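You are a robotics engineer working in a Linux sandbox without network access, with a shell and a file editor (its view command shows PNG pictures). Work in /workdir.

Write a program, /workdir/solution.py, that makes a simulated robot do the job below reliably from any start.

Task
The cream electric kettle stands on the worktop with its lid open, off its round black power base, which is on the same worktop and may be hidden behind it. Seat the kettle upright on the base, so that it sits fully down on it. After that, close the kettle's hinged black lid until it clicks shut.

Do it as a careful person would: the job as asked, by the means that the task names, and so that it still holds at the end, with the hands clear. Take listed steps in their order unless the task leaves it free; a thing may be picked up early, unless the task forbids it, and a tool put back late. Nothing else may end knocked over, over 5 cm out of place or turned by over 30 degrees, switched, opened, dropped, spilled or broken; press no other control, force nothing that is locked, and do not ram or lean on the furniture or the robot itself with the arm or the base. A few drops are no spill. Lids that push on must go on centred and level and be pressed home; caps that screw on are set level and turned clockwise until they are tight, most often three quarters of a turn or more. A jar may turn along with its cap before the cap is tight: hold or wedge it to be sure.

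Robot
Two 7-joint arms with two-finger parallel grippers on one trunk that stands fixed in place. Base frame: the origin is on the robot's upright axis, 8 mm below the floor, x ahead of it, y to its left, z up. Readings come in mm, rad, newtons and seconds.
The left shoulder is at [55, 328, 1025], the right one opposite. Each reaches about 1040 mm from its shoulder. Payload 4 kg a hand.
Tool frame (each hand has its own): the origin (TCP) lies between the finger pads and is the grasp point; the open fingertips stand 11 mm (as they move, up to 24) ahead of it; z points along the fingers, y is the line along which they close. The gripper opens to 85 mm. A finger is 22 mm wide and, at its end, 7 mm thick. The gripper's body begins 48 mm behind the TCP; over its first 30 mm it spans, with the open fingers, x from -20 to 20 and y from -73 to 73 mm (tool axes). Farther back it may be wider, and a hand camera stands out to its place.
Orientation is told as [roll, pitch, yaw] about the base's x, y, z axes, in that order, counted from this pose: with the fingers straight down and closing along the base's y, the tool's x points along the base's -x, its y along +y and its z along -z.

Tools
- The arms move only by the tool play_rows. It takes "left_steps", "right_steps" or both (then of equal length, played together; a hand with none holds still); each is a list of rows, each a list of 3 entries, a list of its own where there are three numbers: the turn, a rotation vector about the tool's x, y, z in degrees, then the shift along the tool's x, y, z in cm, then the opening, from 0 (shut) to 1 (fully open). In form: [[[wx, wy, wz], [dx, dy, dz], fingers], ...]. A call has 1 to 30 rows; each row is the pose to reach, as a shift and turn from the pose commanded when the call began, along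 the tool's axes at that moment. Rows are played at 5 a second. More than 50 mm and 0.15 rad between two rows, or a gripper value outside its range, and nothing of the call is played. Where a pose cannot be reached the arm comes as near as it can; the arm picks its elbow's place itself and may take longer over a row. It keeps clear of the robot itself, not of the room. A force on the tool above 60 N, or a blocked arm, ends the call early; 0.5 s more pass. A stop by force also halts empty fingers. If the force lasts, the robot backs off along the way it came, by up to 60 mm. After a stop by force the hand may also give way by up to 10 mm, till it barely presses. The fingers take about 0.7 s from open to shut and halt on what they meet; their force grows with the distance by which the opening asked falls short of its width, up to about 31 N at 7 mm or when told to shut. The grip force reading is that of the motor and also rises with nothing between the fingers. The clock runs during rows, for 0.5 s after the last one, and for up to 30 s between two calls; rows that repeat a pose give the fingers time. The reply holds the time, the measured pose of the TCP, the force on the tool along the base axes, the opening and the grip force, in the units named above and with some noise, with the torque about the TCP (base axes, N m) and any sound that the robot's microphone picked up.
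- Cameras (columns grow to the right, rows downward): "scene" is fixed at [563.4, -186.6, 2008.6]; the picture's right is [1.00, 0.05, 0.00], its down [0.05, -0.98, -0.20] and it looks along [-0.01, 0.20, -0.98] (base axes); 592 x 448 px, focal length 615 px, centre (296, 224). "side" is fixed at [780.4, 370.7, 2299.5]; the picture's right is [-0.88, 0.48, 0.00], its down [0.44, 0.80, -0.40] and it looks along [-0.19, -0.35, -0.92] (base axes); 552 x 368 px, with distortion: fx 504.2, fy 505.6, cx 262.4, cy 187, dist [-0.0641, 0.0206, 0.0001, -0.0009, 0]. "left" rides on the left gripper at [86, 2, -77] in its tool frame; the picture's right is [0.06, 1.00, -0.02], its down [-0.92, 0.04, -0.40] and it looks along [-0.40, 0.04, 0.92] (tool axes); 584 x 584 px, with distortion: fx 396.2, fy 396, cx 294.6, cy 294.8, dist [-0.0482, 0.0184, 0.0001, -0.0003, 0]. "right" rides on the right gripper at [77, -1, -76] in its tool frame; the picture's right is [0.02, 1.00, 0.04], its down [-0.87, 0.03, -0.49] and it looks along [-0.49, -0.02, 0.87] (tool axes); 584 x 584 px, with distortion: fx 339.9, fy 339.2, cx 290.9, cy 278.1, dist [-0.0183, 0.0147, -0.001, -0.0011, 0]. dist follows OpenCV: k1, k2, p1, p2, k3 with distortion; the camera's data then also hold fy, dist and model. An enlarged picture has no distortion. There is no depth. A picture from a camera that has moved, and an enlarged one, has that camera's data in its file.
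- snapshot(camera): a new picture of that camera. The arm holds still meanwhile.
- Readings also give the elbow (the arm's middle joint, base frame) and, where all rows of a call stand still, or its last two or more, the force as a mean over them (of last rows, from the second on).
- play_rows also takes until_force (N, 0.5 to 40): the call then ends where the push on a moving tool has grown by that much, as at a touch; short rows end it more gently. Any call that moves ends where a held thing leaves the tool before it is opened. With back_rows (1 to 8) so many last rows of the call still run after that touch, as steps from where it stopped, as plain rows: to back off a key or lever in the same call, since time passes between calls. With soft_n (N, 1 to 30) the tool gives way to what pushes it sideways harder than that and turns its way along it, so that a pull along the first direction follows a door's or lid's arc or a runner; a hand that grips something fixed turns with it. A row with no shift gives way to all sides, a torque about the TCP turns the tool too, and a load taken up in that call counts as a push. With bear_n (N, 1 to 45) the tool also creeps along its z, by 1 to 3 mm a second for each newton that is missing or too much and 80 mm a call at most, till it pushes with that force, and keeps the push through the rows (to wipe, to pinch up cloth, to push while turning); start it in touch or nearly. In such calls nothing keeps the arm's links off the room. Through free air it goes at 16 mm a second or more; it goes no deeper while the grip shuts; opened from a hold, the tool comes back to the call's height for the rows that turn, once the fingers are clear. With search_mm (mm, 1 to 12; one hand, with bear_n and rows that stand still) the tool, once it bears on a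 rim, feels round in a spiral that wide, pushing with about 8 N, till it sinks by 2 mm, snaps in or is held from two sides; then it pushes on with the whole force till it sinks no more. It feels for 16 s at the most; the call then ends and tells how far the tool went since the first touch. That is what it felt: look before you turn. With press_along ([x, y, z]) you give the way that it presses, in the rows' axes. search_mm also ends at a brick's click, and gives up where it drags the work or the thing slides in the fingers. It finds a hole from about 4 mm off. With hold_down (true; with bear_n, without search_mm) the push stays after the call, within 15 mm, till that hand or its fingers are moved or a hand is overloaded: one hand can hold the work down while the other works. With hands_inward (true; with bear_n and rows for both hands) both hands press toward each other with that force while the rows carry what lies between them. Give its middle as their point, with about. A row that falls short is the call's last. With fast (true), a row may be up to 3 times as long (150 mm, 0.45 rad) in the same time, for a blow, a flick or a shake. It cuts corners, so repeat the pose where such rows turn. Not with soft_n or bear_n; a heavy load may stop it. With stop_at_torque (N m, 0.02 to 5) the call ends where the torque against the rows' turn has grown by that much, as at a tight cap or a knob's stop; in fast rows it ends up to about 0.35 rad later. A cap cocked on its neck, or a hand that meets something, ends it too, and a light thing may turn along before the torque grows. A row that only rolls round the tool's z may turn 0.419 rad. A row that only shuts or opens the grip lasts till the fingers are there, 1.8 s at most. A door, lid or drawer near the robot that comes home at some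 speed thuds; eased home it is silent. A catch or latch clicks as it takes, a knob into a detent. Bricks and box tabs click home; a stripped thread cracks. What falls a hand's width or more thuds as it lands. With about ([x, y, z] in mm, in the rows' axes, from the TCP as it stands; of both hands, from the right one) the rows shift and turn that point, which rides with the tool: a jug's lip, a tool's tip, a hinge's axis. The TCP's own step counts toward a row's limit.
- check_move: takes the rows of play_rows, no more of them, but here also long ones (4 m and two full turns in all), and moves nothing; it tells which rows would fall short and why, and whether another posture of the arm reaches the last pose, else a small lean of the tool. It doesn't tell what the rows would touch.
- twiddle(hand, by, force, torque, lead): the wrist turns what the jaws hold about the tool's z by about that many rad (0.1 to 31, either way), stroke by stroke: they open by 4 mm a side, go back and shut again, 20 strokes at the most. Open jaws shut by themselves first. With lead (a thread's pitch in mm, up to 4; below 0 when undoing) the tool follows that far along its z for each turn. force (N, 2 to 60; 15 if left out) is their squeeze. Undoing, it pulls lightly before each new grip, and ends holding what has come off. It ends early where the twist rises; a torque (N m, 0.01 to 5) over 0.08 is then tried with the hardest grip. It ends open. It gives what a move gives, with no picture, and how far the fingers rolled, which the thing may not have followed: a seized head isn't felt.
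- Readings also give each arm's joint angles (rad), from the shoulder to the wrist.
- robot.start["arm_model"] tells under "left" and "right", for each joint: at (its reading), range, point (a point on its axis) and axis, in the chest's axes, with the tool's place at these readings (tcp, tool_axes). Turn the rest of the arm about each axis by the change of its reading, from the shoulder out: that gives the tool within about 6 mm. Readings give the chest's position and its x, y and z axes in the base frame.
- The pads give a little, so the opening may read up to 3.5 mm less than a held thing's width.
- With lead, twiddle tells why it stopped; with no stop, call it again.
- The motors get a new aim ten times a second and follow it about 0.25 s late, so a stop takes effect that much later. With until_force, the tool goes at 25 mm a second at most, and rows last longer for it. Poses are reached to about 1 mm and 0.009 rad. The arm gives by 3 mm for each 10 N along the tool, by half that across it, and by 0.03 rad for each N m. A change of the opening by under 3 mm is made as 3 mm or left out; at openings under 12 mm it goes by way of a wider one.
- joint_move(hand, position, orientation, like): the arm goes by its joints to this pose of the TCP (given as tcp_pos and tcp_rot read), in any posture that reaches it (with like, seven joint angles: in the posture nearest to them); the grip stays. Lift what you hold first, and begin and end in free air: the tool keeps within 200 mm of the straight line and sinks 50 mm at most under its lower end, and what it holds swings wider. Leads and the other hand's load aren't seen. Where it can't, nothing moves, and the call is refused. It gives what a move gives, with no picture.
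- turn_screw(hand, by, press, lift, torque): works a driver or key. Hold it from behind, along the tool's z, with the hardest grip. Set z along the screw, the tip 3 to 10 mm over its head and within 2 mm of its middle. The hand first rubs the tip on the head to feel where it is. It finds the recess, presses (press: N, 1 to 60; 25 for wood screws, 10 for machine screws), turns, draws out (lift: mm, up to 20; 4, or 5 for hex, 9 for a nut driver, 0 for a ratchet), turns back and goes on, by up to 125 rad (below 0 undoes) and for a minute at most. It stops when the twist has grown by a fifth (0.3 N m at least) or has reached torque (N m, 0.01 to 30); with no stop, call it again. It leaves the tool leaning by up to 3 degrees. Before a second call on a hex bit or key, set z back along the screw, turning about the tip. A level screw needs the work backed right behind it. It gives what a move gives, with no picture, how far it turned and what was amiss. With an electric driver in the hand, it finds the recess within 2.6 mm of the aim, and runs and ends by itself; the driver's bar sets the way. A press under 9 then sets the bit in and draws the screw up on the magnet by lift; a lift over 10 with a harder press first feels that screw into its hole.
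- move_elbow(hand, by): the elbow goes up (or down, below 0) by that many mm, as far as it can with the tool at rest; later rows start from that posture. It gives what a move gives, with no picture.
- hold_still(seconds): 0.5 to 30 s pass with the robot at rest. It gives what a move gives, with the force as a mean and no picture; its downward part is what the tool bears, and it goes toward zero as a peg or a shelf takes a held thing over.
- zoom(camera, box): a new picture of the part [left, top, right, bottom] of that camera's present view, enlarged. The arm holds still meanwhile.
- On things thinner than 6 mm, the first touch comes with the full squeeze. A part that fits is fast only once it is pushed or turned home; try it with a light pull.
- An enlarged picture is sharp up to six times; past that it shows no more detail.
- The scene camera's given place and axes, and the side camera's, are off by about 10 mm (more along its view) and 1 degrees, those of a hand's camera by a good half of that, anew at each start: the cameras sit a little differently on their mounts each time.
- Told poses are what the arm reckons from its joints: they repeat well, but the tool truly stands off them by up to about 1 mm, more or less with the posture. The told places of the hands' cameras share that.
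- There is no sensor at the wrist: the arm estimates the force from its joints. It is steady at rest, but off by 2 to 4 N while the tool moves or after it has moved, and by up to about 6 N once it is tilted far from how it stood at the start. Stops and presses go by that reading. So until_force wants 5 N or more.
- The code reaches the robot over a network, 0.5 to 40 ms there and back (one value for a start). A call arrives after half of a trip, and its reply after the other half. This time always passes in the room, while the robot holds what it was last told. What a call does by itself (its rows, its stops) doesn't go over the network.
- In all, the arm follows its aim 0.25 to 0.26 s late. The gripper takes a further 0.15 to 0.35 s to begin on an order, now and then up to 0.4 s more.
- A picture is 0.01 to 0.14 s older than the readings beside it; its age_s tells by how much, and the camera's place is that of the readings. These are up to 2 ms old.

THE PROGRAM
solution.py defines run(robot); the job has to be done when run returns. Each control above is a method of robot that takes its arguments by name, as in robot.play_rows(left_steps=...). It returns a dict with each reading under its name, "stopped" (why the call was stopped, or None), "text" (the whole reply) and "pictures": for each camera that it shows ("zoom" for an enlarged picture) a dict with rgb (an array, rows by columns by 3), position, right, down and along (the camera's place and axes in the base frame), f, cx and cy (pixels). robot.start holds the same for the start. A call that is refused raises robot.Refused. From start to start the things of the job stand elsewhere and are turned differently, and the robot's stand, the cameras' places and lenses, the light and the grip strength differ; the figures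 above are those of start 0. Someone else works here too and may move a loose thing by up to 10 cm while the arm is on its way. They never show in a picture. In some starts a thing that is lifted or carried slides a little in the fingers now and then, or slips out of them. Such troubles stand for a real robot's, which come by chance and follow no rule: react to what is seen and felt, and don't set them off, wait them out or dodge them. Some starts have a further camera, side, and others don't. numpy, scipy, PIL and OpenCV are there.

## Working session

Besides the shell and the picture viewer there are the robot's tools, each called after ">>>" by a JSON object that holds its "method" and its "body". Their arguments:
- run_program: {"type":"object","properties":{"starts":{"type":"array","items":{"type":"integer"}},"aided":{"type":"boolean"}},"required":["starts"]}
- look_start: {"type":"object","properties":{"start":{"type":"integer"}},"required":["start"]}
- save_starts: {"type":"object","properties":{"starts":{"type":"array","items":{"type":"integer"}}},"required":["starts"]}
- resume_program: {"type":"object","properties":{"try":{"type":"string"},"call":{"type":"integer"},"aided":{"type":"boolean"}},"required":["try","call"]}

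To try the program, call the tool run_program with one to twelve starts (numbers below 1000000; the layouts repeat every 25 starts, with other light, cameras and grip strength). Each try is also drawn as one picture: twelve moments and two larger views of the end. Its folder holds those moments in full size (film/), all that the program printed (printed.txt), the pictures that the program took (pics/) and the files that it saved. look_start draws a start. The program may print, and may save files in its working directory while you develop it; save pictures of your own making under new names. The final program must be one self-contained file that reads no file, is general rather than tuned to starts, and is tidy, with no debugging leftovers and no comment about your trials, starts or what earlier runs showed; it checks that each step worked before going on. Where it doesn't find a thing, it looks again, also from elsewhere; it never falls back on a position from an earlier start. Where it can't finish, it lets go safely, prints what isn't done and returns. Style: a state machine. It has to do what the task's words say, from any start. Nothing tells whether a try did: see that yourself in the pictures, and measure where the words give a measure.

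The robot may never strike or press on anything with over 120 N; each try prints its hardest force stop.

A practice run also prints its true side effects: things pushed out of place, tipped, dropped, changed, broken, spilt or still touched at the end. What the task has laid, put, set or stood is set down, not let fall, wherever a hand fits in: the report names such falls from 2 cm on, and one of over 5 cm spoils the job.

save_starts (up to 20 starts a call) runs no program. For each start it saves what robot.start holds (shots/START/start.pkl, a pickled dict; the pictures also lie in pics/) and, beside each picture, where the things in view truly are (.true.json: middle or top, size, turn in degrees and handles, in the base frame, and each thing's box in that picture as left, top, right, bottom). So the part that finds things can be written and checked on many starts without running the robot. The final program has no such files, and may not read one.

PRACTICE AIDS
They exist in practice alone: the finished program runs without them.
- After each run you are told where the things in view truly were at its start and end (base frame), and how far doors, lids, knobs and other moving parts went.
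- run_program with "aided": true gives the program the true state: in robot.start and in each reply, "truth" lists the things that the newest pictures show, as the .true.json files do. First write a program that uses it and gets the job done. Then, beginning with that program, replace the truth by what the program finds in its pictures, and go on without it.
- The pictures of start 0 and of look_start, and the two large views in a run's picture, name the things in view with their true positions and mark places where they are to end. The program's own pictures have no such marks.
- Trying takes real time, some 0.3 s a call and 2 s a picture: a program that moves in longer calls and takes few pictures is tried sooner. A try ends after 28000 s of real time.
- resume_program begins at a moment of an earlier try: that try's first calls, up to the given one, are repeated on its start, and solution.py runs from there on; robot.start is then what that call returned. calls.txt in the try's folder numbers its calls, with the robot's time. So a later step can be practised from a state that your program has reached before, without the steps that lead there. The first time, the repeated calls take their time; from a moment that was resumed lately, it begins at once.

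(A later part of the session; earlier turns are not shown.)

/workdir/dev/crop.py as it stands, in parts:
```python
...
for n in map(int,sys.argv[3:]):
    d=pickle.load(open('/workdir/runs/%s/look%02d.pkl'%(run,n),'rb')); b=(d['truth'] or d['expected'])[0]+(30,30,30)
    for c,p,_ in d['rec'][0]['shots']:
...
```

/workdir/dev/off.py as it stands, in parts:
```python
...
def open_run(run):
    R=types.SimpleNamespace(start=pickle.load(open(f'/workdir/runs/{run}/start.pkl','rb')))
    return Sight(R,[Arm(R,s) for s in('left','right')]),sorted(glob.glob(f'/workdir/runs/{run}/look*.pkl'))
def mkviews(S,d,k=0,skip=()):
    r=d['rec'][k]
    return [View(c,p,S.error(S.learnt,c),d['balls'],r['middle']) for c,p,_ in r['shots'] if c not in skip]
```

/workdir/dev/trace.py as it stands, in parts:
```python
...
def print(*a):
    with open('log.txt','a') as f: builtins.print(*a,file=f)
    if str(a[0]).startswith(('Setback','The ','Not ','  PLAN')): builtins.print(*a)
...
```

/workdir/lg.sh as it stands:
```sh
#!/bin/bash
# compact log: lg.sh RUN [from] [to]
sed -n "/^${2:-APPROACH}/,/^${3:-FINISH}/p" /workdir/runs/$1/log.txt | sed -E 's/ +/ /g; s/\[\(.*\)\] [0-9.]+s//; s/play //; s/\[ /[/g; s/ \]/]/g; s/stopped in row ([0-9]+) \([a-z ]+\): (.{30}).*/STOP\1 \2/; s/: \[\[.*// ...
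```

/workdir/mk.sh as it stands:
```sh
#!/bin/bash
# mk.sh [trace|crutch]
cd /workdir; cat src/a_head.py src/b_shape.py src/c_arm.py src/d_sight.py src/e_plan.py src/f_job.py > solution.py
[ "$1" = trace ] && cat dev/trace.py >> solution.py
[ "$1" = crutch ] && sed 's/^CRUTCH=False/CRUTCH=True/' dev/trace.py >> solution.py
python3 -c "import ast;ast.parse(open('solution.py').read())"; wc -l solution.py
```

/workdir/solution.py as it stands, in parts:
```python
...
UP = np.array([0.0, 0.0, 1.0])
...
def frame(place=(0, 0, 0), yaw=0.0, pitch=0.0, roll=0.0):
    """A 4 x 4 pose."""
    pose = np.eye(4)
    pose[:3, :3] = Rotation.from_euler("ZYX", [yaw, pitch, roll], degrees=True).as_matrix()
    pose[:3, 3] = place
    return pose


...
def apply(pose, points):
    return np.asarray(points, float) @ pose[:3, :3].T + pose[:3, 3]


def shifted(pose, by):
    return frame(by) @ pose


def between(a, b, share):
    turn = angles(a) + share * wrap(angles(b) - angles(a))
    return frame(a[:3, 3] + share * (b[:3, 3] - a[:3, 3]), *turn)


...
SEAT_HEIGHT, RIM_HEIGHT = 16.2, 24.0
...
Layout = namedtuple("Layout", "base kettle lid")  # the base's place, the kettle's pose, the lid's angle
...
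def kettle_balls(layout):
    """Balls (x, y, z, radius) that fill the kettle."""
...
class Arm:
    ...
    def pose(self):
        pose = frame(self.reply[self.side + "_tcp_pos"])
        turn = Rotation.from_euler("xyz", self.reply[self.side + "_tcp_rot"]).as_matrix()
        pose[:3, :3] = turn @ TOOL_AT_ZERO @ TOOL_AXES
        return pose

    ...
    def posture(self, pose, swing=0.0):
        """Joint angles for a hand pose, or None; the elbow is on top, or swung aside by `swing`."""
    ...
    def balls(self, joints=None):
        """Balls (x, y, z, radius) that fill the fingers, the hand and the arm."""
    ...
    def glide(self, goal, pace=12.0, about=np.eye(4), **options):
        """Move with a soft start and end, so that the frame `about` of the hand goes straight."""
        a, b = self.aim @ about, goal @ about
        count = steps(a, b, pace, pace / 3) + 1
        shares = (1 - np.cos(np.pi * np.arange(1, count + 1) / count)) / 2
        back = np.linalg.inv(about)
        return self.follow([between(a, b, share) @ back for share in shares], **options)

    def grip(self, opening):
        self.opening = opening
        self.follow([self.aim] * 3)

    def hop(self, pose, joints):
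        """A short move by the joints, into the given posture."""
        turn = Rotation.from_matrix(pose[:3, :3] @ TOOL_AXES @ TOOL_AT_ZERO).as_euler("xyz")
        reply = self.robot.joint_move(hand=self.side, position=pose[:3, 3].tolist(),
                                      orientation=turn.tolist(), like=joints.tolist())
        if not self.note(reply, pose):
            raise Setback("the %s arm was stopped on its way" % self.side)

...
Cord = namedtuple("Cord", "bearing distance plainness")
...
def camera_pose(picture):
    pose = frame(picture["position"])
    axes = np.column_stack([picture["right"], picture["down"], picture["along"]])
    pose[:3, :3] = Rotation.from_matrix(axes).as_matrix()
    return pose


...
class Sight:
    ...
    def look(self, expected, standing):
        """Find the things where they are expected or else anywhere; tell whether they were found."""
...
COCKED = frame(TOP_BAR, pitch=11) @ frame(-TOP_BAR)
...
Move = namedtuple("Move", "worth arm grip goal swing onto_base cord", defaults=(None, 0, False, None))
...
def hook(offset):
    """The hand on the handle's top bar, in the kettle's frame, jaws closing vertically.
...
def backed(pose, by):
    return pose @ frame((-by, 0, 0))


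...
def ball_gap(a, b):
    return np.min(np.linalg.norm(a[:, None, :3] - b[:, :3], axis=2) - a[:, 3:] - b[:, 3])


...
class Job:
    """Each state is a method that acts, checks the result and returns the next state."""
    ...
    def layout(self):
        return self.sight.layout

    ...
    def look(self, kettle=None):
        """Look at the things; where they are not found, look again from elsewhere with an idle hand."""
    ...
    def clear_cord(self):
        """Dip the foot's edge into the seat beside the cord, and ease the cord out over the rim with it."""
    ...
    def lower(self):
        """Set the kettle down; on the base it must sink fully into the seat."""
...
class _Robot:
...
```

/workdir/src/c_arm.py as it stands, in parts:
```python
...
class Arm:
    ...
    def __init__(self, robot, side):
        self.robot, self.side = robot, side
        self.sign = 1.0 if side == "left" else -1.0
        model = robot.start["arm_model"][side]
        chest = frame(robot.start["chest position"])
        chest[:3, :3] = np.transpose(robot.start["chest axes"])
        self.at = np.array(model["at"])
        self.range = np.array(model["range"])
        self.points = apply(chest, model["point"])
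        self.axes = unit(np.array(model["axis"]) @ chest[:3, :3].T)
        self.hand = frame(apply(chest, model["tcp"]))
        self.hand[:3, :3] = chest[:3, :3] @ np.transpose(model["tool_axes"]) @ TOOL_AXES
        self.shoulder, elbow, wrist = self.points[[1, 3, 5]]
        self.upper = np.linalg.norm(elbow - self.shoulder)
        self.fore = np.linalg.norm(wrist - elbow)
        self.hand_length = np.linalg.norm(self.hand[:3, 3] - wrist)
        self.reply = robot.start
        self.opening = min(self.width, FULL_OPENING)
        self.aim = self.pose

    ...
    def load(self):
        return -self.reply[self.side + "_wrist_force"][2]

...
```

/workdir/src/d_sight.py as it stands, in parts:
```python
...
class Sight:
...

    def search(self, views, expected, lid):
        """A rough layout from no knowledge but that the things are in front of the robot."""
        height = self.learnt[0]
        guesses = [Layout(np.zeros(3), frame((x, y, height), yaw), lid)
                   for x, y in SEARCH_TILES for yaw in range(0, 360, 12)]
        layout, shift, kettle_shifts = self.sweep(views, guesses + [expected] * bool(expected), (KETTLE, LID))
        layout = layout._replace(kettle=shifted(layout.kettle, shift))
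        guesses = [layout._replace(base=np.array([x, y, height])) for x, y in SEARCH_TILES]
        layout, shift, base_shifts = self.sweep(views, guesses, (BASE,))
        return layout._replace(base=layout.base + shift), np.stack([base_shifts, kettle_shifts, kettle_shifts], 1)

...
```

View /workdir/pics/m.png

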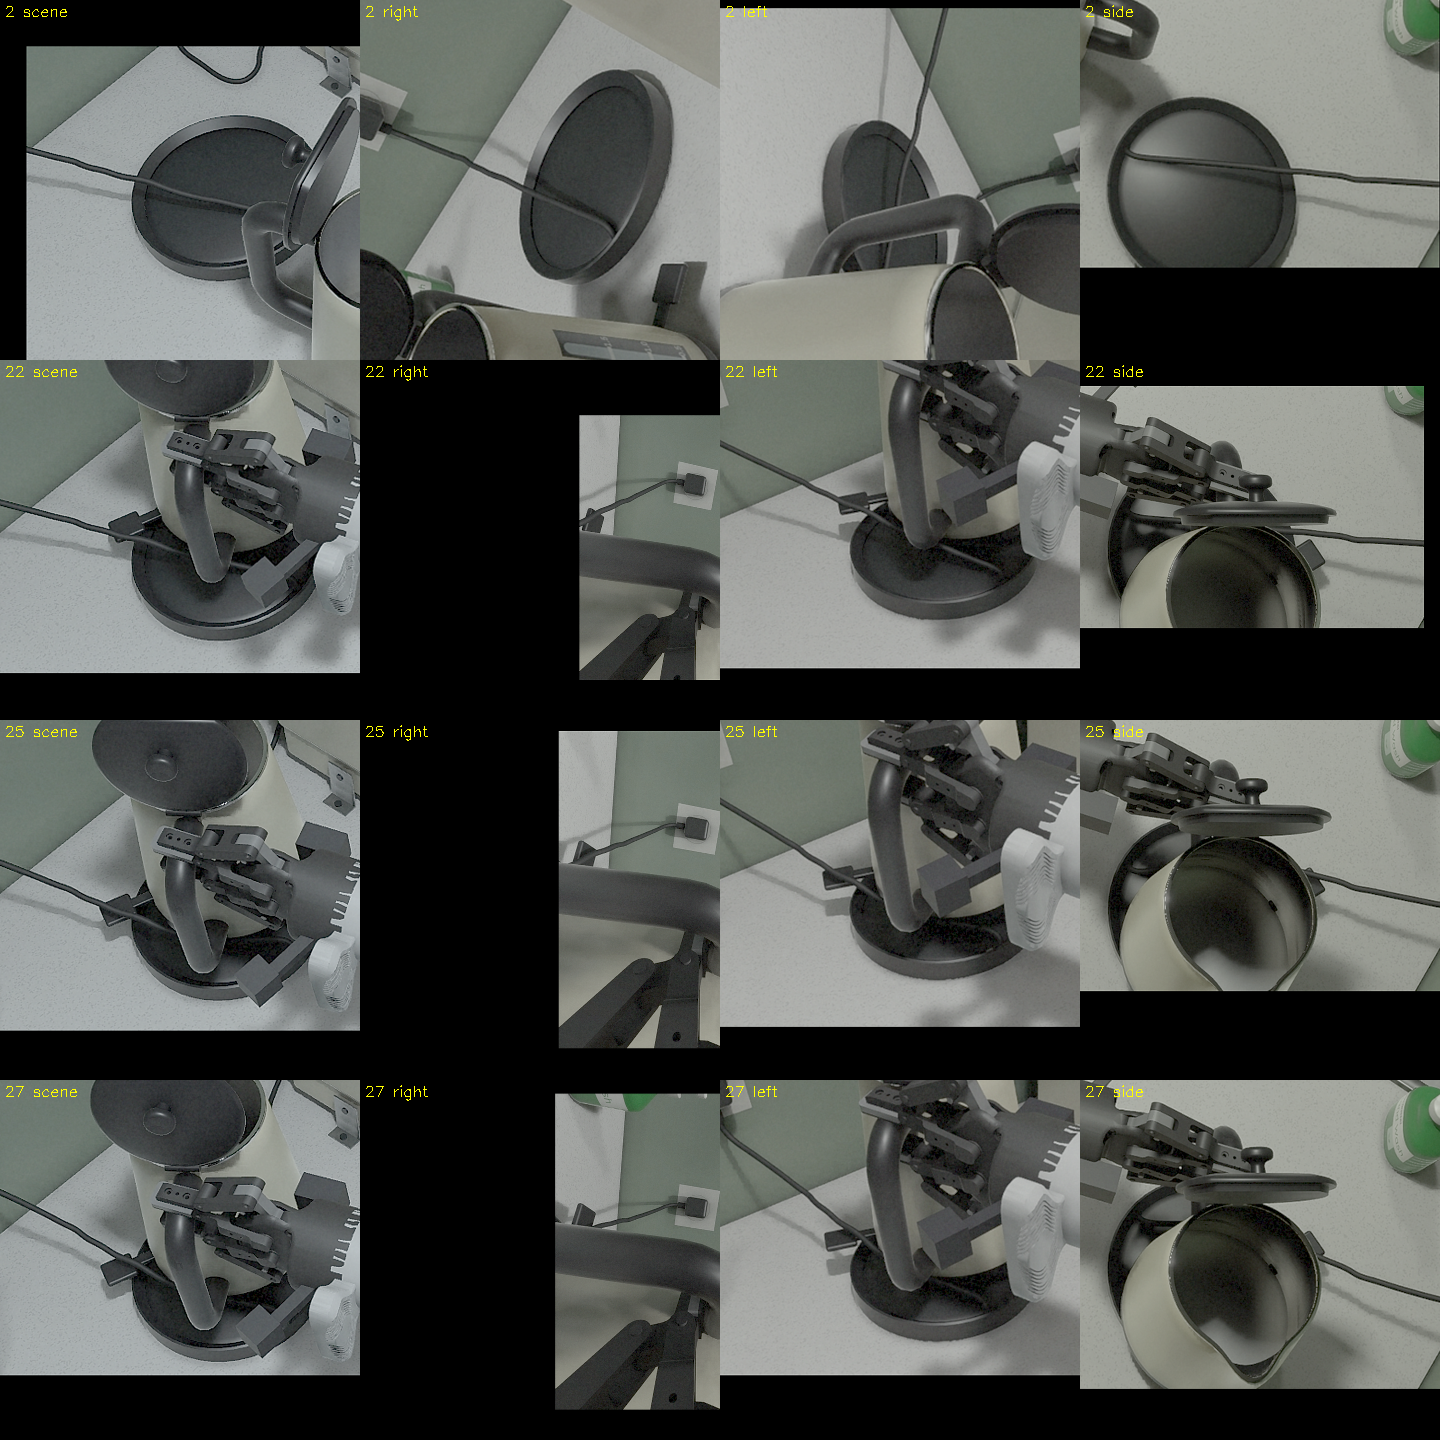

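```bash
cd /workdir && export OMP_NUM_THREADS=1; cat > dev/crop2.py <<'E'
# crop2.py RUN cams n1 n2 ... : large crops round the base
import pickle,cv2,numpy as np,sys
run=sys.argv[1]; cams=sys.argv[2].split(','); ims=[]
for n in map(int,sys.argv[3:]):
    d=pickle.load(open('/workdir/runs/%s/look%02d.pkl'%(run,n),'rb')); b=(d['truth'] or d['expected'])[0]+(0,0,30)
    for c,p,_ in d['rec'][0]['shots']:
        if c not in cams: continue
        l=(b-p['position'])@np.column_stack([p['right'],p['down'],p['along']]); u=p['f']*l[:2]/l[2]+(p['cx'],p['cy']); s=2.4/(p['f']/l[2])
        g=cv2.GaussianBlur(p['rgb'],(0,0),0.7)
        im=cv2.warpAffine(np.uint8(255*np.clip(g/110.,0,1)**0.5),np.array([[s,0,330-s*u[0]],[0,s,220-s*u[1]]]),(660,440),flags=cv2.INTER_CUBIC)[:,:,::-1].copy()
        cv2.putText(im,'%d %s'%(n,c),(4,16),0,0.5,(0,0,255),1); ims.append(im)
while len(ims)%2: ims.append(ims[0]*0)
cv2.imwrite('/workdir/pics/m.png',np.vstack([np.hstack(ims[i:i+2]) for i in range(0,len(ims),2)]))
E
python3 dev/crop2.py 021_start15 left 14 22 23 24 25 27; python3 - <<'E'
import pickle
d=pickle.load(open('/workdir/runs/021_start15/start.pkl','rb'))
for x in d['truth']: print(x)
E
```

```text
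{'name': 'kettle', 'centre': [684.0, 9.0, 1003.0], 'size': [219.0, 156.0, 196.0], 'yaw': 13.0, 'tilt': 0, 'foot_top_z': [905.0, 1101.0], 'handles': [[775.0, 30.0, 1018.0]]}
{'name': 'kettle base', 'top': [896.0, -47.0, 922.0], 'size': [20.0, 20.0], 'yaw': 179.0}
{'name': 'kettle lid', 'centre': [705.0, 14.0, 1162.0], 'handles': [[726.0, 19.0, 1181.0]], 'moves': 'turns', 'axis': [-0.23, 0.97, 0.0], 'pivot': [713.0, 16.0, 1104.0], 'now': 82.0, 'shut_open': [0.0, 82.0]}
{'name': 'towel warmer door', 'centre': [685.0, -426.0, 1104.0], 'handles': [[620.0, -596.0, 1105.0]], 'moves': 'turns', 'axis': [0.0, 0.0, -1.0], 'pivot': [684.0, -216.0, 1075.0], 'now': 0.0, 'shut_open': [0.0, 110.0]}
{'name': 'sponge', 'centre': [652.0, 196.0, 922.0], 'corners': [[653.0, 249.0, 922.0], [602.0, 176.0, 908.0], [651.0, 142.0, 922.0], [702.0, 215.0, 934.0]], 'top_z': 937.0}
```

View /workdir/pics/m.png

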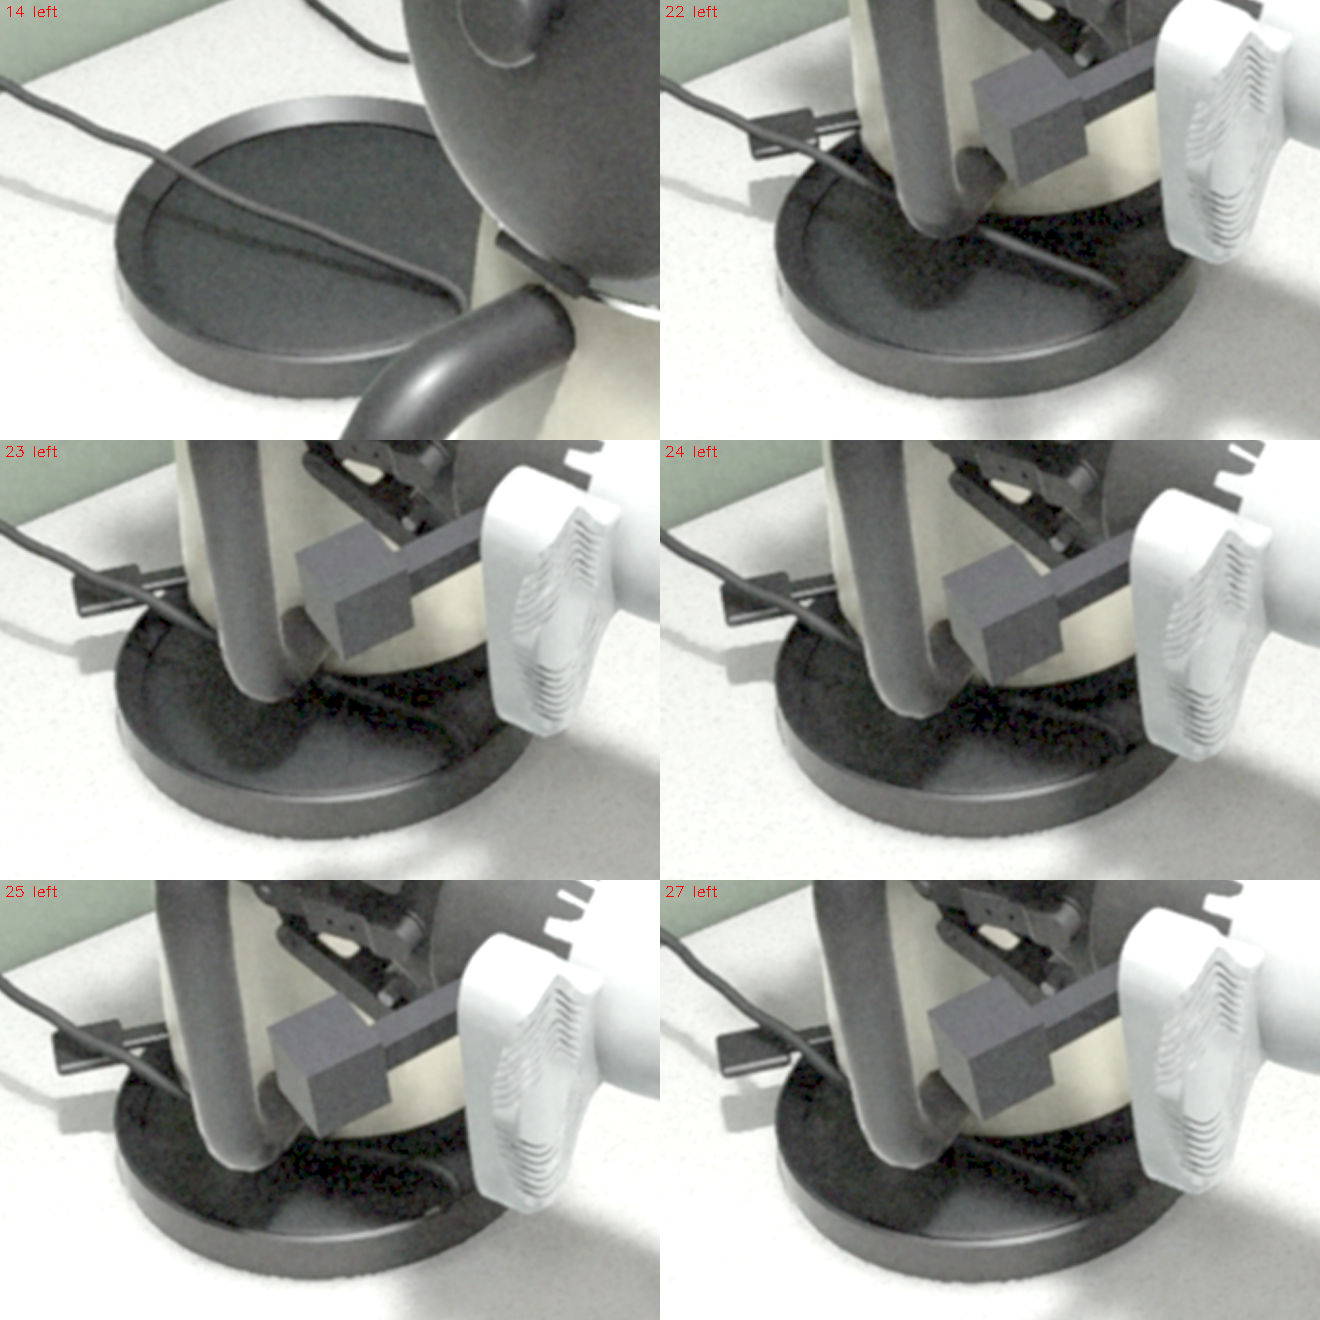

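```bash
cd /workdir && grep -n -E "play_rows|joint_move" runs/021_start15/calls.txt | tail -26 | cut -c1-150; cat dev/rimtest.py | head -40; W=220 ./lg.sh 021_start17 CLEAR_CORD TIP_LID
```

```text
141:141 246.5 s play_rows
146:146 250.1 s play_rows
151:151 252.1 s joint_move
152:152 253.3 s joint_move
153:153 254.6 s joint_move
154:154 257.6 s play_rows
159:159 259.8 s play_rows
164:164 262.4 s play_rows
169:169 265.0 s play_rows
174:174 267.6 s play_rows
179:179 270.1 s play_rows
184:184 272.6 s play_rows
189:189 274.4 s play_rows
190:190 280.7 s play_rows
191:191 283.4 s play_rows
192:192 285.9 s play_rows
193:193 287.1 s play_rows
194:194 288.7 s play_rows
195:195 294.2 s play_rows
204:204 304.9 s joint_move
205:205 306.3 s joint_move
206:206 307.7 s joint_move
207:207 309.5 s joint_move
208:208 311.8 s joint_move
209:209 319.9 s joint_move
210:210 323.2 s joint_move

_lower=Job.lower
def lower(s):
    if s.move.onto_base and not hasattr(s,'did'):
        s.did=True; k=int(s.layout.base[0])%3; off=np.array([(-45,10,0),(-100,-15,0),(-15,0,0)][k],float); print('  PLAN rim test',off)
        s.bring(shifted(s.move.goal,off+20*UP),5); s.bring(shifted(s.move.goal,off+8*UP),3,until_force=15)
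        s.move.arm.grip(70); s.grip=None
        raise Setback('test')
    return _lower(s)
Job.lower=lower
CLEAR_CORD
 left 185.6 [854.5, 134.3, 1108.0] F [2.0, -0.5, -8.3] w 25.5 31.9 [0.8 1. 0.6 1.2 -1.5 -0.8 -0.8] 
 look 14 True x1  ERR base [-0.3 -0.2 0.1] ket [2.9 -5. 1.2] yaw -0.2 lean 3.2/3 lid 82.0/81.8 byaw 73.0 [906. 86.]
 left 188.3 [845.6, 147.7, 1109.2] F [0.9, -0.1, -9.0] w 25.5 32.0 [0.9 1. 0.6 1.3 -1.5 -0.8 -0.9] 
 look 15 True x1  ERR base [-0.3 -0.2 0.1] ket [3.4 -4.3 1.1] yaw 0.1 lean 3.6/4 lid 81.7/81.8 byaw 73.0 [906. 86.]
 left 190.7 [837.8, 158.5, 1108.0] F [1.7, -2.5, -8.7] w 25.5 31.8 [0.9 1. 0.7 1.3 -1.5 -0.8 -1.] 
 look 16 True x1  ERR base [-0.1 0.3 0.1] ket [3.4 -4.6 1.2] yaw -0.3 lean 3.7/4 lid 82.1/81.8 byaw 72.0 [905. 87.]
 left 192.5 [835.8, 160.0, 1108.3] F [1.6, -1.2, -8.8] w 25.5 31.7 [0.9 1. 0.7 1.3 -1.5 -0.8 -0.9] 
 look 17 True x1  ERR base [-0.5 -0.6 0.1] ket [4.1 -3.8 1.6] yaw 0.3 lean 3.7/4 lid 81.8/81.8 byaw 71.0 [903. 90.]
 left 194.3 [834.1, 163.2, 1108.2] F [1.9, -2.3, -9.6] w 25.5 32.0 [0.9 1. 0.6 1.3 -1.5 -0.8 -0.9] 
 look 18 True x1  ERR base [-0.4 -0.5 0.1] ket [4. -3.6 1.] yaw -0.2 lean 3.6/4 lid 81.8/81.8 byaw 70.0 [901. 92.]
 left 196.1 [831.9, 165.0, 1108.5] F [2.2, -2.6, -9.4] w 25.5 32.1 [0.9 1. 0.6 1.3 -1.6 -0.8 -0.9] 
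 look 19 True x1  ERR base [-0.5 -0.6 0.1] ket [4.1 -3.8 0.8] yaw -0.3 lean 3.5/4 lid 81.8/81.8 byaw 69.0 [899. 94.]
 left 197.9 [830.0, 165.6, 1108.2] F [2.3, -1.9, -8.5] w 25.5 31.5 [0.9 0.9 0.6 1.3 -1.6 -0.8 -0.8] 
 look 20 True x1  ERR base [0.2 0.4 0.1] ket [4.9 -3.4 0.9] yaw -0.2 lean 3.8/4 lid 81.8/81.8 byaw 69.0 [897. 94.]
 left 199.9 [828.9, 168.0, 1108.8] F [3.0, -1.4, -7.5] w 25.5 31.9 [0.8 0.9 0.6 1.2 -1.7 -0.8 -0.7] 
 look 21 True x1  ERR base [-0.3 -0.1 0.1] ket [5.4 -3.2 2.] yaw -0.2 lean 4.0/4 lid 81.8/81.9 byaw 69.0 [897. 95.]
 left 201.8 [828.2, 167.2, 1109.9] F [2.3, 0.0, -6.6] w 25.5 32.2 [0.8 0.9 0.6 1.2 -1.7 -0.9 -0.6] 
 look 22 True x1  ERR base [0. -0.5 0.] ket [3. -3.8 1.5] yaw -0.2 lean 3.6/4 lid 81.7/81.9 byaw 69.0 [894. 97.]
 left 203.6 [826.4, 168.9, 1108.4] F [2.6, -0.5, -7.1] w 25.5 31.8 [0.8 0.9 0.5 1.2 -1.7 -0.9 -0.6] 
 look 23 True x1  ERR base [0.7 -0.1 0.] ket [3.7 -4. 0.8] yaw 0.4 lean 3.2/3 lid 81.8/81.9 byaw 69.0 [891. 98.]
 left 205.4 [823.2, 170.6, 1108.9] F [3.5, -0.8, -7.5] w 25.5 31.9 [0.8 0.9 0.5 1.2 -1.8 -0.9 -0.6] 
 look 24 True x1  ERR base [0. 0.2 0.1] ket [4.6 -4.8 1.1] yaw 0.3 lean 4.0/4 lid 81.7/81.9 byaw 69.0 [891. 98.]
LOWER
 left 207.6 [828.6, 162.6, 1104.9] F [2.9, -0.2, -3.9] w 25.5 31.0 [0.8 0.9 0.5 1.2 -1.8 -0.9 -0.5] 
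 look 25 True x1  ERR base [-0.8 0.1 0.1] ket [1.3 0.5 -1.2] yaw 0.4 lean 0.6/1 lid 81.9/81.9 byaw 68.0 [889. 100.]
RELEASE
 left 211.0 [828.6, 162.7, 1103.3] F [1.9, 0.0, 1.0] w 38.8 0.0 [0.8 0.9 0.5 1.2 -1.8 -0.9 -0.5] 
 left 212.9 [827.2, 161.6, 1104.4] F [1.5, 0.5, 0.3] w 38.8 0.1 [0.9 0.9 0.7 1.4 -1.3 -0.7 -1.] 
 left 214.4 [828.3, 162.2, 1105.0] F [1.0, 0.0, 0.1] w 50.0 0.1 [0.9 0.9 0.7 1.4 -1.3 -0.7 -1.] 
 left 219.2 [735.0, 125.1, 1104.0] F [2.0, 1.4, -0.4] w 50.0 0.0 [1.1 0.8 0.7 1.7 -1.4 -0.9 -1.] 
 look 26 True x1  ERR base [-0.6 0.1 0.1] ket [-1. 0.5 -0.8] yaw 0.3 lean 0.2/0 lid 81.9/82.0 byaw 68.0 [889. 100.]
TIP_LID
```

```bash
cd /workdir && cat > dev/exp1.py <<'E'

def run(robot):
    job=Job(robot); L,R=job.arms; R.opening=0
    def shot(n):
        out=[]
        for cam in ('left','scene'):
            pic=job.sight.cameras[cam]; arm,mount=job.sight.mounts.get(cam,(None,None))
            region=np.array(list(itertools.product((800,985),(-130,50),(905,960))),float)
            local=apply(np.linalg.inv(arm.pose@mount if arm else camera_pose(pic)),region)
            px=pic['f']*local[:,:2]/local[:,2:]+(pic['cx'],pic['cy']); lo,hi=np.clip([px.min(0),px.max(0)],0,pic['rgb'].shape[1::-1])
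            r=robot.zoom(camera=cam,box=[int(e) for e in (*lo,*hi)])
            cv2.imwrite('x%02d_%s.png'%(n,cam),r['pictures']['zoom']['rgb'][:,:,::-1])
        T={x['name']:x for x in r['truth']}
        print(n,R.pose[:3,3].round(1),R.reply['right_wrist_force'],R.reply['right_wrist_torque'],R.width,T.get('kettle base'),T.get('kettle'))
    goal=frame((680,130,1010),-42,12,70)
    a=L.aim
    for s in (0.33,0.66,1):
        p=between(a,goal,s); L.hop(p,L.posture(p))
    shot(0)
    d=apply(frame(yaw=120),(6,0,0))
    for n in range(1,8):
        R.glide(shifted(R.aim,d),3); shot(n)
E
./mk.sh; cat dev/exp1.py >> solution.py
```

```text
1268 solution.py
```

>>> {"method": "resume_program", "body": {"try": "021_start15", "call": 168, "aided": true}}

```text
start 15: the program crashed; ended at 263 s after 0 calls; force stops 0; side effects: kettle is still touched; picture: runs/022_start15/film.png
truly, at the start (base frame, mm): kettle middle [684.0, 9.0, 1003.0], turned 13.0 degrees; kettle base top [896.0, -47.0, 922.0], turned 179.0 degrees; kettle lid middle [705.0, 14.0, 1162.0], turned to 82.0 degrees (shut 0.0, open 82.0); towel warmer door middle [685.0, -426.0, 1104.0], turned to 0.0 degrees (shut 0.0, open 110.0); sponge middle [652.0, 196.0, 922.0]
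truly, at the end (base frame, mm): kettle middle [900.0, -59.0, 1027.0], turned 123.0 degrees; kettle base top [896.0, -47.0, 922.0], turned 179.0 degrees; kettle lid middle [881.0, -31.0, 1184.0], turned to 81.9 degrees (shut 0.0, open 82.0); kettle base cord middle [952.0, 13.0, 964.0]; kettle switch middle [971.0, 10.0, 950.0], turned to 0.0 degrees (shut 0.0, open 14.0); kettle base middle [896.0, -47.0, 917.0], turned 89.0 degrees; kettle base plug middle [1108.0, 80.0, 1055.0], turned -94.0 degrees; soap dispenser pump middle [986.0, 229.0, 1053.0], slid to -0.0 (shut 0.0, open 12.0); towel warmer plug middle [1092.0, -170.0, 1055.0], turned -94.0 degrees; soap dispenser middle [990.0, 220.0, 969.0], turned -67.0 degrees; sponge middle [652.0, 196.0, 922.0]
truly, parts that move: kettle lid turns from 0 (shut) to 82 (open) degrees: 82 at the start, 81.8 to 82 on the way, 81.9 at the end; towel warmer door turns from 0 (shut) to 110 (open) degrees: 0 at the start, 0 to 0 on the way, 0 at the end; kettle switch turns from 0 (shut) to 14 (open) degrees: -0 at the start, -0 to -0 on the way, 0 at the end; soap dispenser pump slides from 0 (shut) to 12 (open) mm: -0 at the start, -0 to -0 on the way, -0 at the end
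Traceback (most recent call last):
  File "solution.py", line 1271, in run
    job=Job(robot); L,R=job.arms; R.opening=0
  File "solution.py", line 934, in __init__
    self.sight = Sight(robot, self.arms)
                 ~~~~~^^^^^^^^^^^^^^^^^^
  File "solution.py", line 510, in __init__
    self.mounts = {arm.side: (arm, np.linalg.inv(arm.pose) @ camera_pose(self.cameras[arm.side]))
                                                                         ~~~~~~~~~~~~^^^^^^^^^^
KeyError: 'left'
```

```bash
cd /workdir && cat > dev/resume_head.py <<'E'

def _prep(robot):
    pics={}
    for cam in ('scene','left','right','side'):
        try: pics[cam]=robot.snapshot(camera=cam)['pictures'][cam]
        except robot.Refused: pass
    robot.start['pictures']=pics
E
sed -i 's/^    job=Job(robot);/    _prep(robot); job=Job(robot);/' dev/exp1.py; ./mk.sh; cat dev/resume_head.py dev/exp1.py >> solution.py
```

```text
1268 solution.py
```

>>> {"method": "resume_program", "body": {"try": "021_start15", "call": 168, "aided": true}}

```text
start 15: the program ran to its end; ended at 281 s after 30 calls; force stops 0; side effects: kettle is still touched; picture: runs/023_start15/film.png
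truly, at the start (base frame, mm): kettle middle [684.0, 9.0, 1003.0], turned 13.0 degrees; kettle base top [896.0, -47.0, 922.0], turned 179.0 degrees; kettle lid middle [705.0, 14.0, 1162.0], turned to 82.0 degrees (shut 0.0, open 82.0); towel warmer door middle [685.0, -426.0, 1104.0], turned to 0.0 degrees (shut 0.0, open 110.0); sponge middle [652.0, 196.0, 922.0]
truly, at the end (base frame, mm): kettle middle [882.0, -25.0, 1031.0], turned 121.0 degrees; kettle base top [888.0, -29.0, 922.0], turned 170.0 degrees; kettle lid middle [855.0, 8.0, 1184.0], turned to 81.9 degrees (shut 0.0, open 82.0); sponge middle [652.0, 196.0, 922.0]; kettle base cord middle [947.0, 33.0, 964.0]; kettle switch middle [960.0, 38.0, 956.0], turned to -0.0 degrees (shut 0.0, open 14.0); kettle base middle [888.0, -29.0, 917.0], turned 80.0 degrees; soap dispenser pump middle [986.0, 229.0, 1053.0], slid to -0.0 (shut 0.0, open 12.0); kettle base plug middle [1108.0, 80.0, 1055.0], turned -94.0 degrees; soap dispenser middle [990.0, 220.0, 969.0], turned -67.0 degrees; towel warmer plug middle [1092.0, -170.0, 1055.0], turned -94.0 degrees; towel warmer cord middle [1035.0, -191.0, 934.0]
truly, parts that move: kettle lid turns from 0 (shut) to 82 (open) degrees: 82 at the start, 81.9 to 82 on the way, 81.9 at the end; towel warmer door turns from 0 (shut) to 110 (open) degrees: 0 at the start, 0 to 0 on the way, 0 at the end; kettle switch turns from 0 (shut) to 14 (open) degrees: 0 at the start, 0 to 0 on the way, -0 at the end; soap dispenser pump slides from 0 (shut) to 12 (open) mm: -0 at the start, -0 to -0 on the way, -0 at the end
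oot_top_z': [905.0, 928.0]} {'name': 'kettle', 'centre': [897.0, -54.0, 1027.0], 'size': [219.0, 156.0, 196.0], 'yaw': 123.0, 'tilt': 5, 'foot_top_z': [920.0, 1134.0], 'handles': [[846.0, 26.0, 1035.0]]}
2 [ 855.2    4.7 1103.4] [2.6, -1.1, -8.4] [0.69, 0.25, 0.6] 27.2 {'name': 'kettle base', 'centre': [896.0, -45.0, 917.0], 'size': [179.0, 179.0, 23.0], 'yaw': 88.0, 'tilt': 0, 'foot_top_z': [905.0, 928.0]} {'name': 'kettle', 'centre': [894.0, -49.0, 1028.0], 'size': [219.0, 156.0, 196.0], 'yaw': 122.0, 'tilt': 6, 'foot_top_z': [919.0, 1137.0], 'handles': [[843.0, 31.0, 1034.0]]}
3 [ 853.1    9.6 1103.2] [1.7, 0.5, -8.9] [0.74, 0.17, 0.31] 26.8 {'name': 'kettle base', 'centre': [897.0, -44.0, 917.0], 'size': [179.0, 179.0, 23.0], 'yaw': 87.0, 'tilt': 0, 'foot_top_z': [905.0, 928.0]} {'name': 'kettle', 'centre': [893.0, -45.0, 1028.0], 'size': [219.0, 156.0, 196.0], 'yaw': 122.0, 'tilt': 6, 'foot_top_z': [918.0, 1138.0], 'handles': [[842.0, 35.0, 1033.0]]}
4 [ 849.8   14.8 1103.6] [1.7, 0.7, -9.0] [0.76, 0.13, 0.3] 26.4 {'name': 'kettle base', 'centre': [897.0, -44.0, 917.0], 'size': [179.0, 179.0, 23.0], 'yaw': 87.0, 'tilt': 0, 'foot_top_z': [905.0, 928.0]} {'name': 'kettle', 'centre': [890.0, -41.0, 1030.0], 'size': [219.0, 156.0, 196.0], 'yaw': 122.0, 'tilt': 7, 'foot_top_z': [918.0, 1141.0], 'handles': [[840.0, 40.0, 1033.0]]}
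5 [ 846.9   19.8 1103.5] [2.0, 0.0, -9.0] [0.71, 0.05, 0.38] 26.0 {'name': 'kettle base', 'centre': [897.0, -43.0, 917.0], 'size': [179.0, 179.0, 23.0], 'yaw': 86.0, 'tilt': 0, 'foot_top_z': [905.0, 928.0]} {'name': 'kettle', 'centre': [888.0, -36.0, 1030.0], 'size': [219.0, 156.0, 196.0], 'yaw': 122.0, 'tilt': 8, 'foot_top_z': [917.0, 1144.0], 'handles': [[838.0, 44.0, 1033.0]]}
6 [ 844.1   25.6 1103.7] [3.2, 1.0, -7.8] [0.75, 0.25, 0.4] 26.0 {'name': 'kettle base', 'centre': [892.0, -35.0, 917.0], 'size': [179.0, 179.0, 23.0], 'yaw': 83.0, 'tilt': 0, 'foot_top_z': [905.0, 928.0]} {'name': 'kettle', 'centre': [885.0, -30.0, 1031.0], 'size': [219.0, 156.0, 196.0], 'yaw': 121.0, 'tilt': 8, 'foot_top_z': [916.0, 1145.0], 'handles': [[836.0, 51.0, 1033.0]]}
7 [ 840.9   30.7 1103.8] [2.6, 0.2, -7.7] [0.78, 0.32, 0.41] 26.0 {'name': 'kettle base', 'centre': [888.0, -29.0, 917.0], 'size': [179.0, 179.0, 23.0], 'yaw': 80.0, 'tilt': 0, 'foot_top_z': [905.0, 928.0]} {'name': 'kettle', 'centre': [882.0, -25.0, 1031.0], 'size': [219.0, 156.0, 196.0], 'yaw': 121.0, 'tilt': 8, 'foot_top_z': [916.0, 1145.0], 'handles': [[833.0, 56.0, 1033.0]]}
```

```bash
cd /workdir && cat > dev/xs.py <<'E'
import cv2,numpy as np,sys,glob
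fs=sorted(glob.glob('/workdir/runs/%s/x%s.png'%(sys.argv[1],sys.argv[2]))); ims=[]
for f in fs:
    im=cv2.imread(f); im=cv2.GaussianBlur(im,(0,0),0.7); im=np.uint8(255*np.clip(im/130.,0,1)**0.5)
    if len(sys.argv)>3: im=np.rot90(im,int(sys.argv[3])).copy()
    s=min(660/im.shape[1],440/im.shape[0]); im=cv2.resize(im,None,fx=s,fy=s,interpolation=cv2.INTER_AREA if s<1 else cv2.INTER_CUBIC)
    c=np.zeros((440,660,3),np.uint8); c[:im.shape[0],:im.shape[1]]=im[:440,:660]; cv2.putText(c,f.split('/')[-1],(4,16),0,0.5,(0,0,255),1); ims.append(c)
while len(ims)%2: ims.append(ims[0]*0)
cv2.imwrite('/workdir/pics/m.png',np.vstack([np.hstack(ims[i:i+2]) for i in range(0,len(ims),2)]))
E
python3 dev/xs.py 023_start15 '0[0257]_left' -1
```

```text
(no output)
```

View /workdir/pics/m.png

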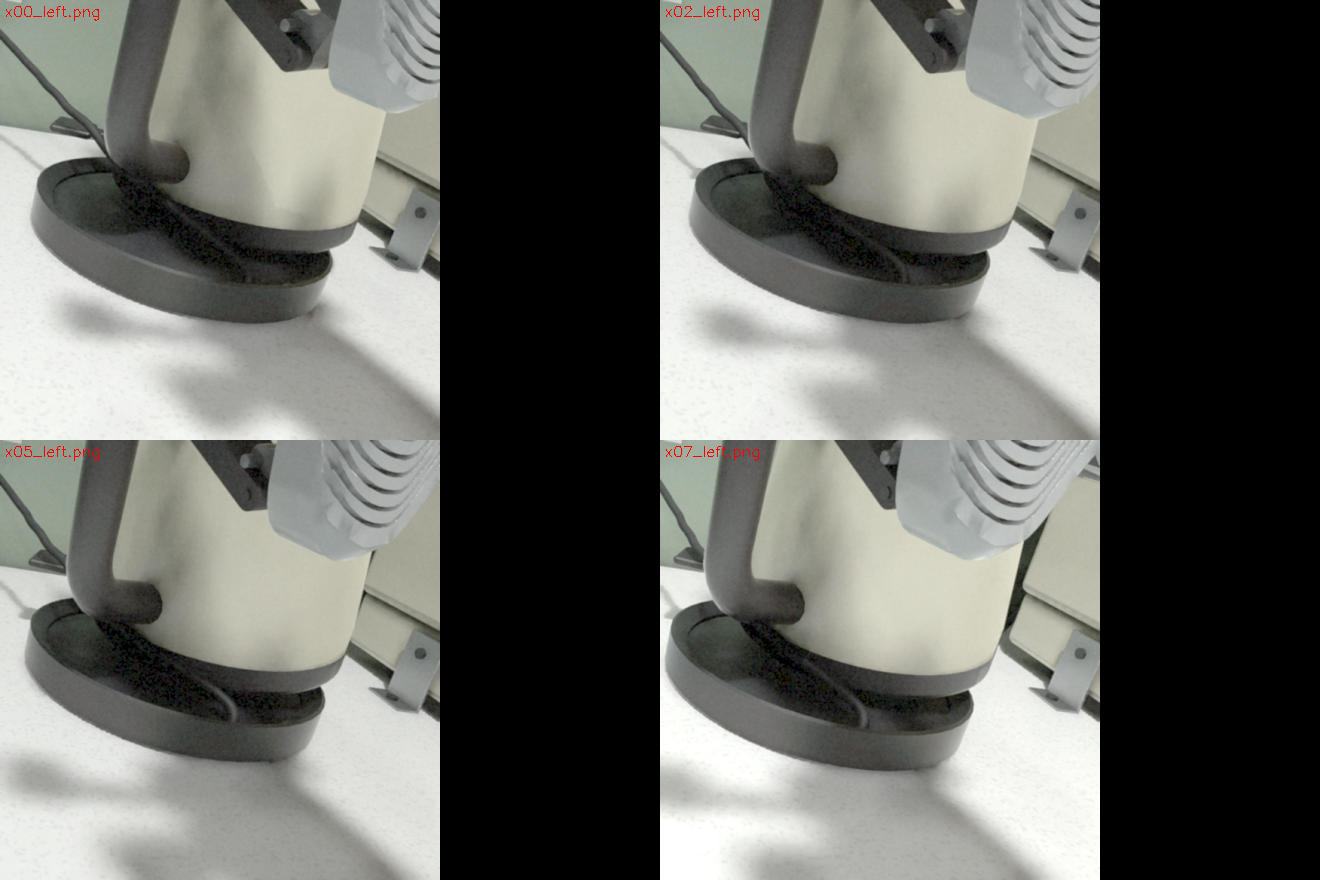

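```bash
cd /workdir && cat dev/t_replay.py; cat dev/t_cordplan.py; cat dev/t_plan.py; cat dev/sub.py
```

```text
# t_replay.py SRC OUT runs...
import sys
exec(open('/workdir/dev/off.py').read().replace('/workdir/src/','/workdir/%s/'%sys.argv[1]))
_match,_fit=Sight.match,Sight.fit
def match(s,*a):
    m=_match(s,*a); s.ms.append(m); return m
def fit(s,views,*a):
    s.ms=[]; f=_fit(s,views,*a); M=s.ms[-len(views):]
    close=np.concatenate([m[2] for m in M])&(abs(s.misses(views,M,f.layout))<1.5); o=np.concatenate([np.where(m[0].dark,s.shapes.owner[m[0].piece],-1) for m in M])
    s.q[id(f.layout)]=(f.layout,[(int(close[o==k].sum()),int((o==k).sum())) for k in range(3)]); return f
Sight.match,Sight.fit=match,fit
out=[]
for run in sys.argv[3:]:
    skip=('side',) if run.endswith('-') else (); S,files=open_run(run.rstrip('-'))
    for i,f in enumerate(files):
        d=pickle.load(open(f,'rb')); k=iter(range(len(d['rec']))); S.q={}
        S.views=lambda region: mkviews(S,d,min(next(k,9),len(d['rec'])-1),skip)
        E=d['expected'] and S.layout and Layout(*d['expected'])._replace(base=S.layout.base)
        t=time.process_time(); ok=S.look(E,d['standing'])
        out.append((run,i,ok,S.q[id(S.layout)][1] if ok else None,S.layout and tuple(S.layout),d['truth'],time.process_time()-t))
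pickle.dump(out,open('/tmp/%s.pkl'%sys.argv[2],'wb'))
__name__='x'
exec(open('/workdir/dev/t_plan.py').read())
for st in map(int,sys.argv[1:]):
  for c in (Cord(120,36,.5),Cord(100,15,.5),Cord(300,20,.5)):
    arms,S,P=setup(st); S.cord=c
    print(st,S.layout.base,c[:2],simulate(arms,S,P)[:110],flush=True)
exec(open('/workdir/dev/off.py').read())
exec(compile(open('/workdir/src/e_plan.py').read(),'e_plan','exec'))
def setup(st):
    R=types.SimpleNamespace(start=pickle.load(open(f'/workdir/shots/{st}/start.pkl','rb')))
    arms=[Arm(R,s) for s in('left','right')]; S=Sight(R,arms); T=None
    for f in glob.glob(f'/workdir/shots/{st}/pics/*.true.json'):
        j=json.load(open(f)); T=truth_layout(j if isinstance(j,list) else j.get('things',j),T)
    S.layout=S.first=T; S.learnt[0]=T.base[2]
    for A in arms: put(A,lookout(A))
    return arms,S,Planner(arms,S)
def put(A,pose,swing=0,w=None):
    A.reply=dict(A.reply); A.aim=pose; A.reply[A.side+'_joint angles']=A.posture(pose,swing)
    if w is not None: A.reply[A.side+'_grip_width']=w
def desc(m): return '%s w%.0f off%.0f yaw%.0f sw%d%s'%(m.arm.side,m.worth,wrap(angles(m.grip)[0]-180),angles(m.goal)[0]%360,m.swing,'' if m.onto_base else ' TURN')
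def simulate(arms,S,P):
    out=[]
    def go(A,goal,w):
        for B in arms:
            if B is not A and steps(B.aim,lookout(B),3,2)>1: P.route(B,lookout(B)); put(B,lookout(B))
        A.reply[A.side+'_grip_width']=w; out.append('(%d hops)'%len(P.route(A,goal))); put(A,goal)
    try:
        for i in range(3):
            m=P.next_move(); out.append(desc(m)); go(m.arm,backed(entry(S.layout.kettle,m),STANDOFF),50)
            S.layout=S.layout._replace(kettle=m.goal); put(m.arm,backed(entry(m.goal,m),STANDOFF),0)
            if m.onto_base: break
        else: raise Setback('loop')
        k=S.layout.kettle
        A,(a,b)=P.stroke([[k @ frame((x, 0, 245), 180 + o, p) @ frame((-15, 0, 0)) for x in (135, 25)] for o in range(-90, 91, 15) for p in (10, 25)])
        out.append('tip %s %.0f/%.0f'%(A.side,wrap(angles(a)[0]-angles(k)[0]-180),angles(a)[1])); go(A,a,0); put(A,shifted(between(a,b,.8),35*UP)); S.layout=S.layout._replace(lid=3.)
        kn=apply(frames(S.layout)[LID],(KNOB_MIDDLE,0,29))
        A,(a,b)=P.stroke([[frame(kn+h*UP,y,p)@frame((-8,0,11)) for h in(35,-7)] for y in range(-90,46,15) for p in (5,15,25)])
        out.append('press %s %.0f/%.0f'%(A.side,*angles(a)[:2])); go(A,a,0); go(A,lookout(A),0)
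    except Setback as e: out.append('FAIL '+str(e))
    return ' '.join(out)
if __name__=='__main__':
  for st in map(int,sys.argv[1:]):
    arms,S,P=setup(st); t=time.time()
    for n in (1,2,3,0,1,2):
        for A in arms: P.route(A,lookout(A,n)); put(A,lookout(A,n))
    print(st,simulate(arms,S,P),'%.0fs'%(time.time()-t),flush=True)
def sub(path,pairs):
    s=open(path).read()
    for a,b in pairs:
        if isinstance(a,tuple): i=s.index(a[0]); j=s.index(a[1],i) if a[1] else len(s); s=s[:i]+b+s[j:]
        else:
            assert s.count(a)==1,(a,s.count(a)); s=s.replace(a,b)
    open(path,'w').write(s)
```

```bash
cd /workdir && export OMP_NUM_THREADS=1; cat > dev/mkstate.py <<'E'
# mkstate.py RUN N : replay looks 0..N, print a literal of the sight's state
import sys
exec(open('/workdir/dev/off.py').read())
S,files=open_run(sys.argv[1])
for i,f in enumerate(files[:int(sys.argv[2])+1]):
    d=pickle.load(open(f,'rb')); k=iter(range(len(d['rec'])))
    S.views=lambda region: mkviews(S,d,min(next(k,9),len(d['rec'])-1),())
    E=d['expected'] and S.layout and Layout(*d['expected'])._replace(base=S.layout.base)
    assert S.look(E,d['standing'])
l=lambda L:[np.asarray(x).tolist() for x in L]
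print('\n_STATE=',repr(dict(learnt=S.learnt.tolist(),doubt=S.doubt.tolist(),layout=l(S.layout),first=l(S.first))))
E
python3 dev/mkstate.py 021_start15 21 > dev/state15.py; wc -c dev/state15.py
cat >> dev/resume_head.py <<'E'
def _job(robot,side,offset,yaw,swing,cord):
    _prep(robot); job=Job(_Robot(robot)); s=job.sight; arm=job.arms[side]; arm.opening=0
    s.learnt,s.doubt=np.array(_STATE['learnt']),np.array(_STATE['doubt'])
    s.layout,s.first=[Layout(*map(np.array,_STATE[k])) for k in ('layout','first')]
    s.cord=Cord(*cord); job.untouched=False
    job.move=Move(30,arm,COCKED@hook(offset),frame(s.layout.base+SEAT_HEIGHT*UP,yaw),swing,True,s.cord)
    job.grip=np.linalg.inv(s.layout.kettle)@arm.aim
    return job
E
cat > dev/exp2.py <<'E'

def run(robot):
    job=_job(robot,1,70,123,-30,(120,24,.5)); L,R=job.arms
    base=job.layout.base
    prop=frame(base,152)@frame((92,0,13),180,28)@frame((-24,0,0))
    L.grip(0)
    a=L.aim; g=backed(prop,90)
    for s in (0.25,0.5,0.75,1):
        p=between(a,g,s); j=L.posture(p); print('gap',ball_gap(L.balls(j),R.balls()),ball_gap(L.balls(j),kettle_balls(job.layout))); L.hop(p,j)
    j=L.posture(prop); print('gap',ball_gap(L.balls(j),R.balls()),ball_gap(L.balls(j),kettle_balls(job.layout)))
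    Rb=R.balls(R.posture(job.move.goal@job.grip,-30))
    print('gap at goal',ball_gap(L.balls(j),Rb),ball_gap(L.balls(j),kettle_balls(job.layout._replace(kettle=job.move.goal))))
    L.glide(backed(prop,6),8,until_force=10)
    job.look()
    try:
        job.clear_cord(); print(job.lower())
    except Setback as e: print('Setback',e)
    L.glide(g,8); job.look()
E
./mk.sh trace; cat dev/state15.py dev/resume_head.py dev/exp2.py >> solution.py
```

```text
15479 dev/state15.py
1336 solution.py
```

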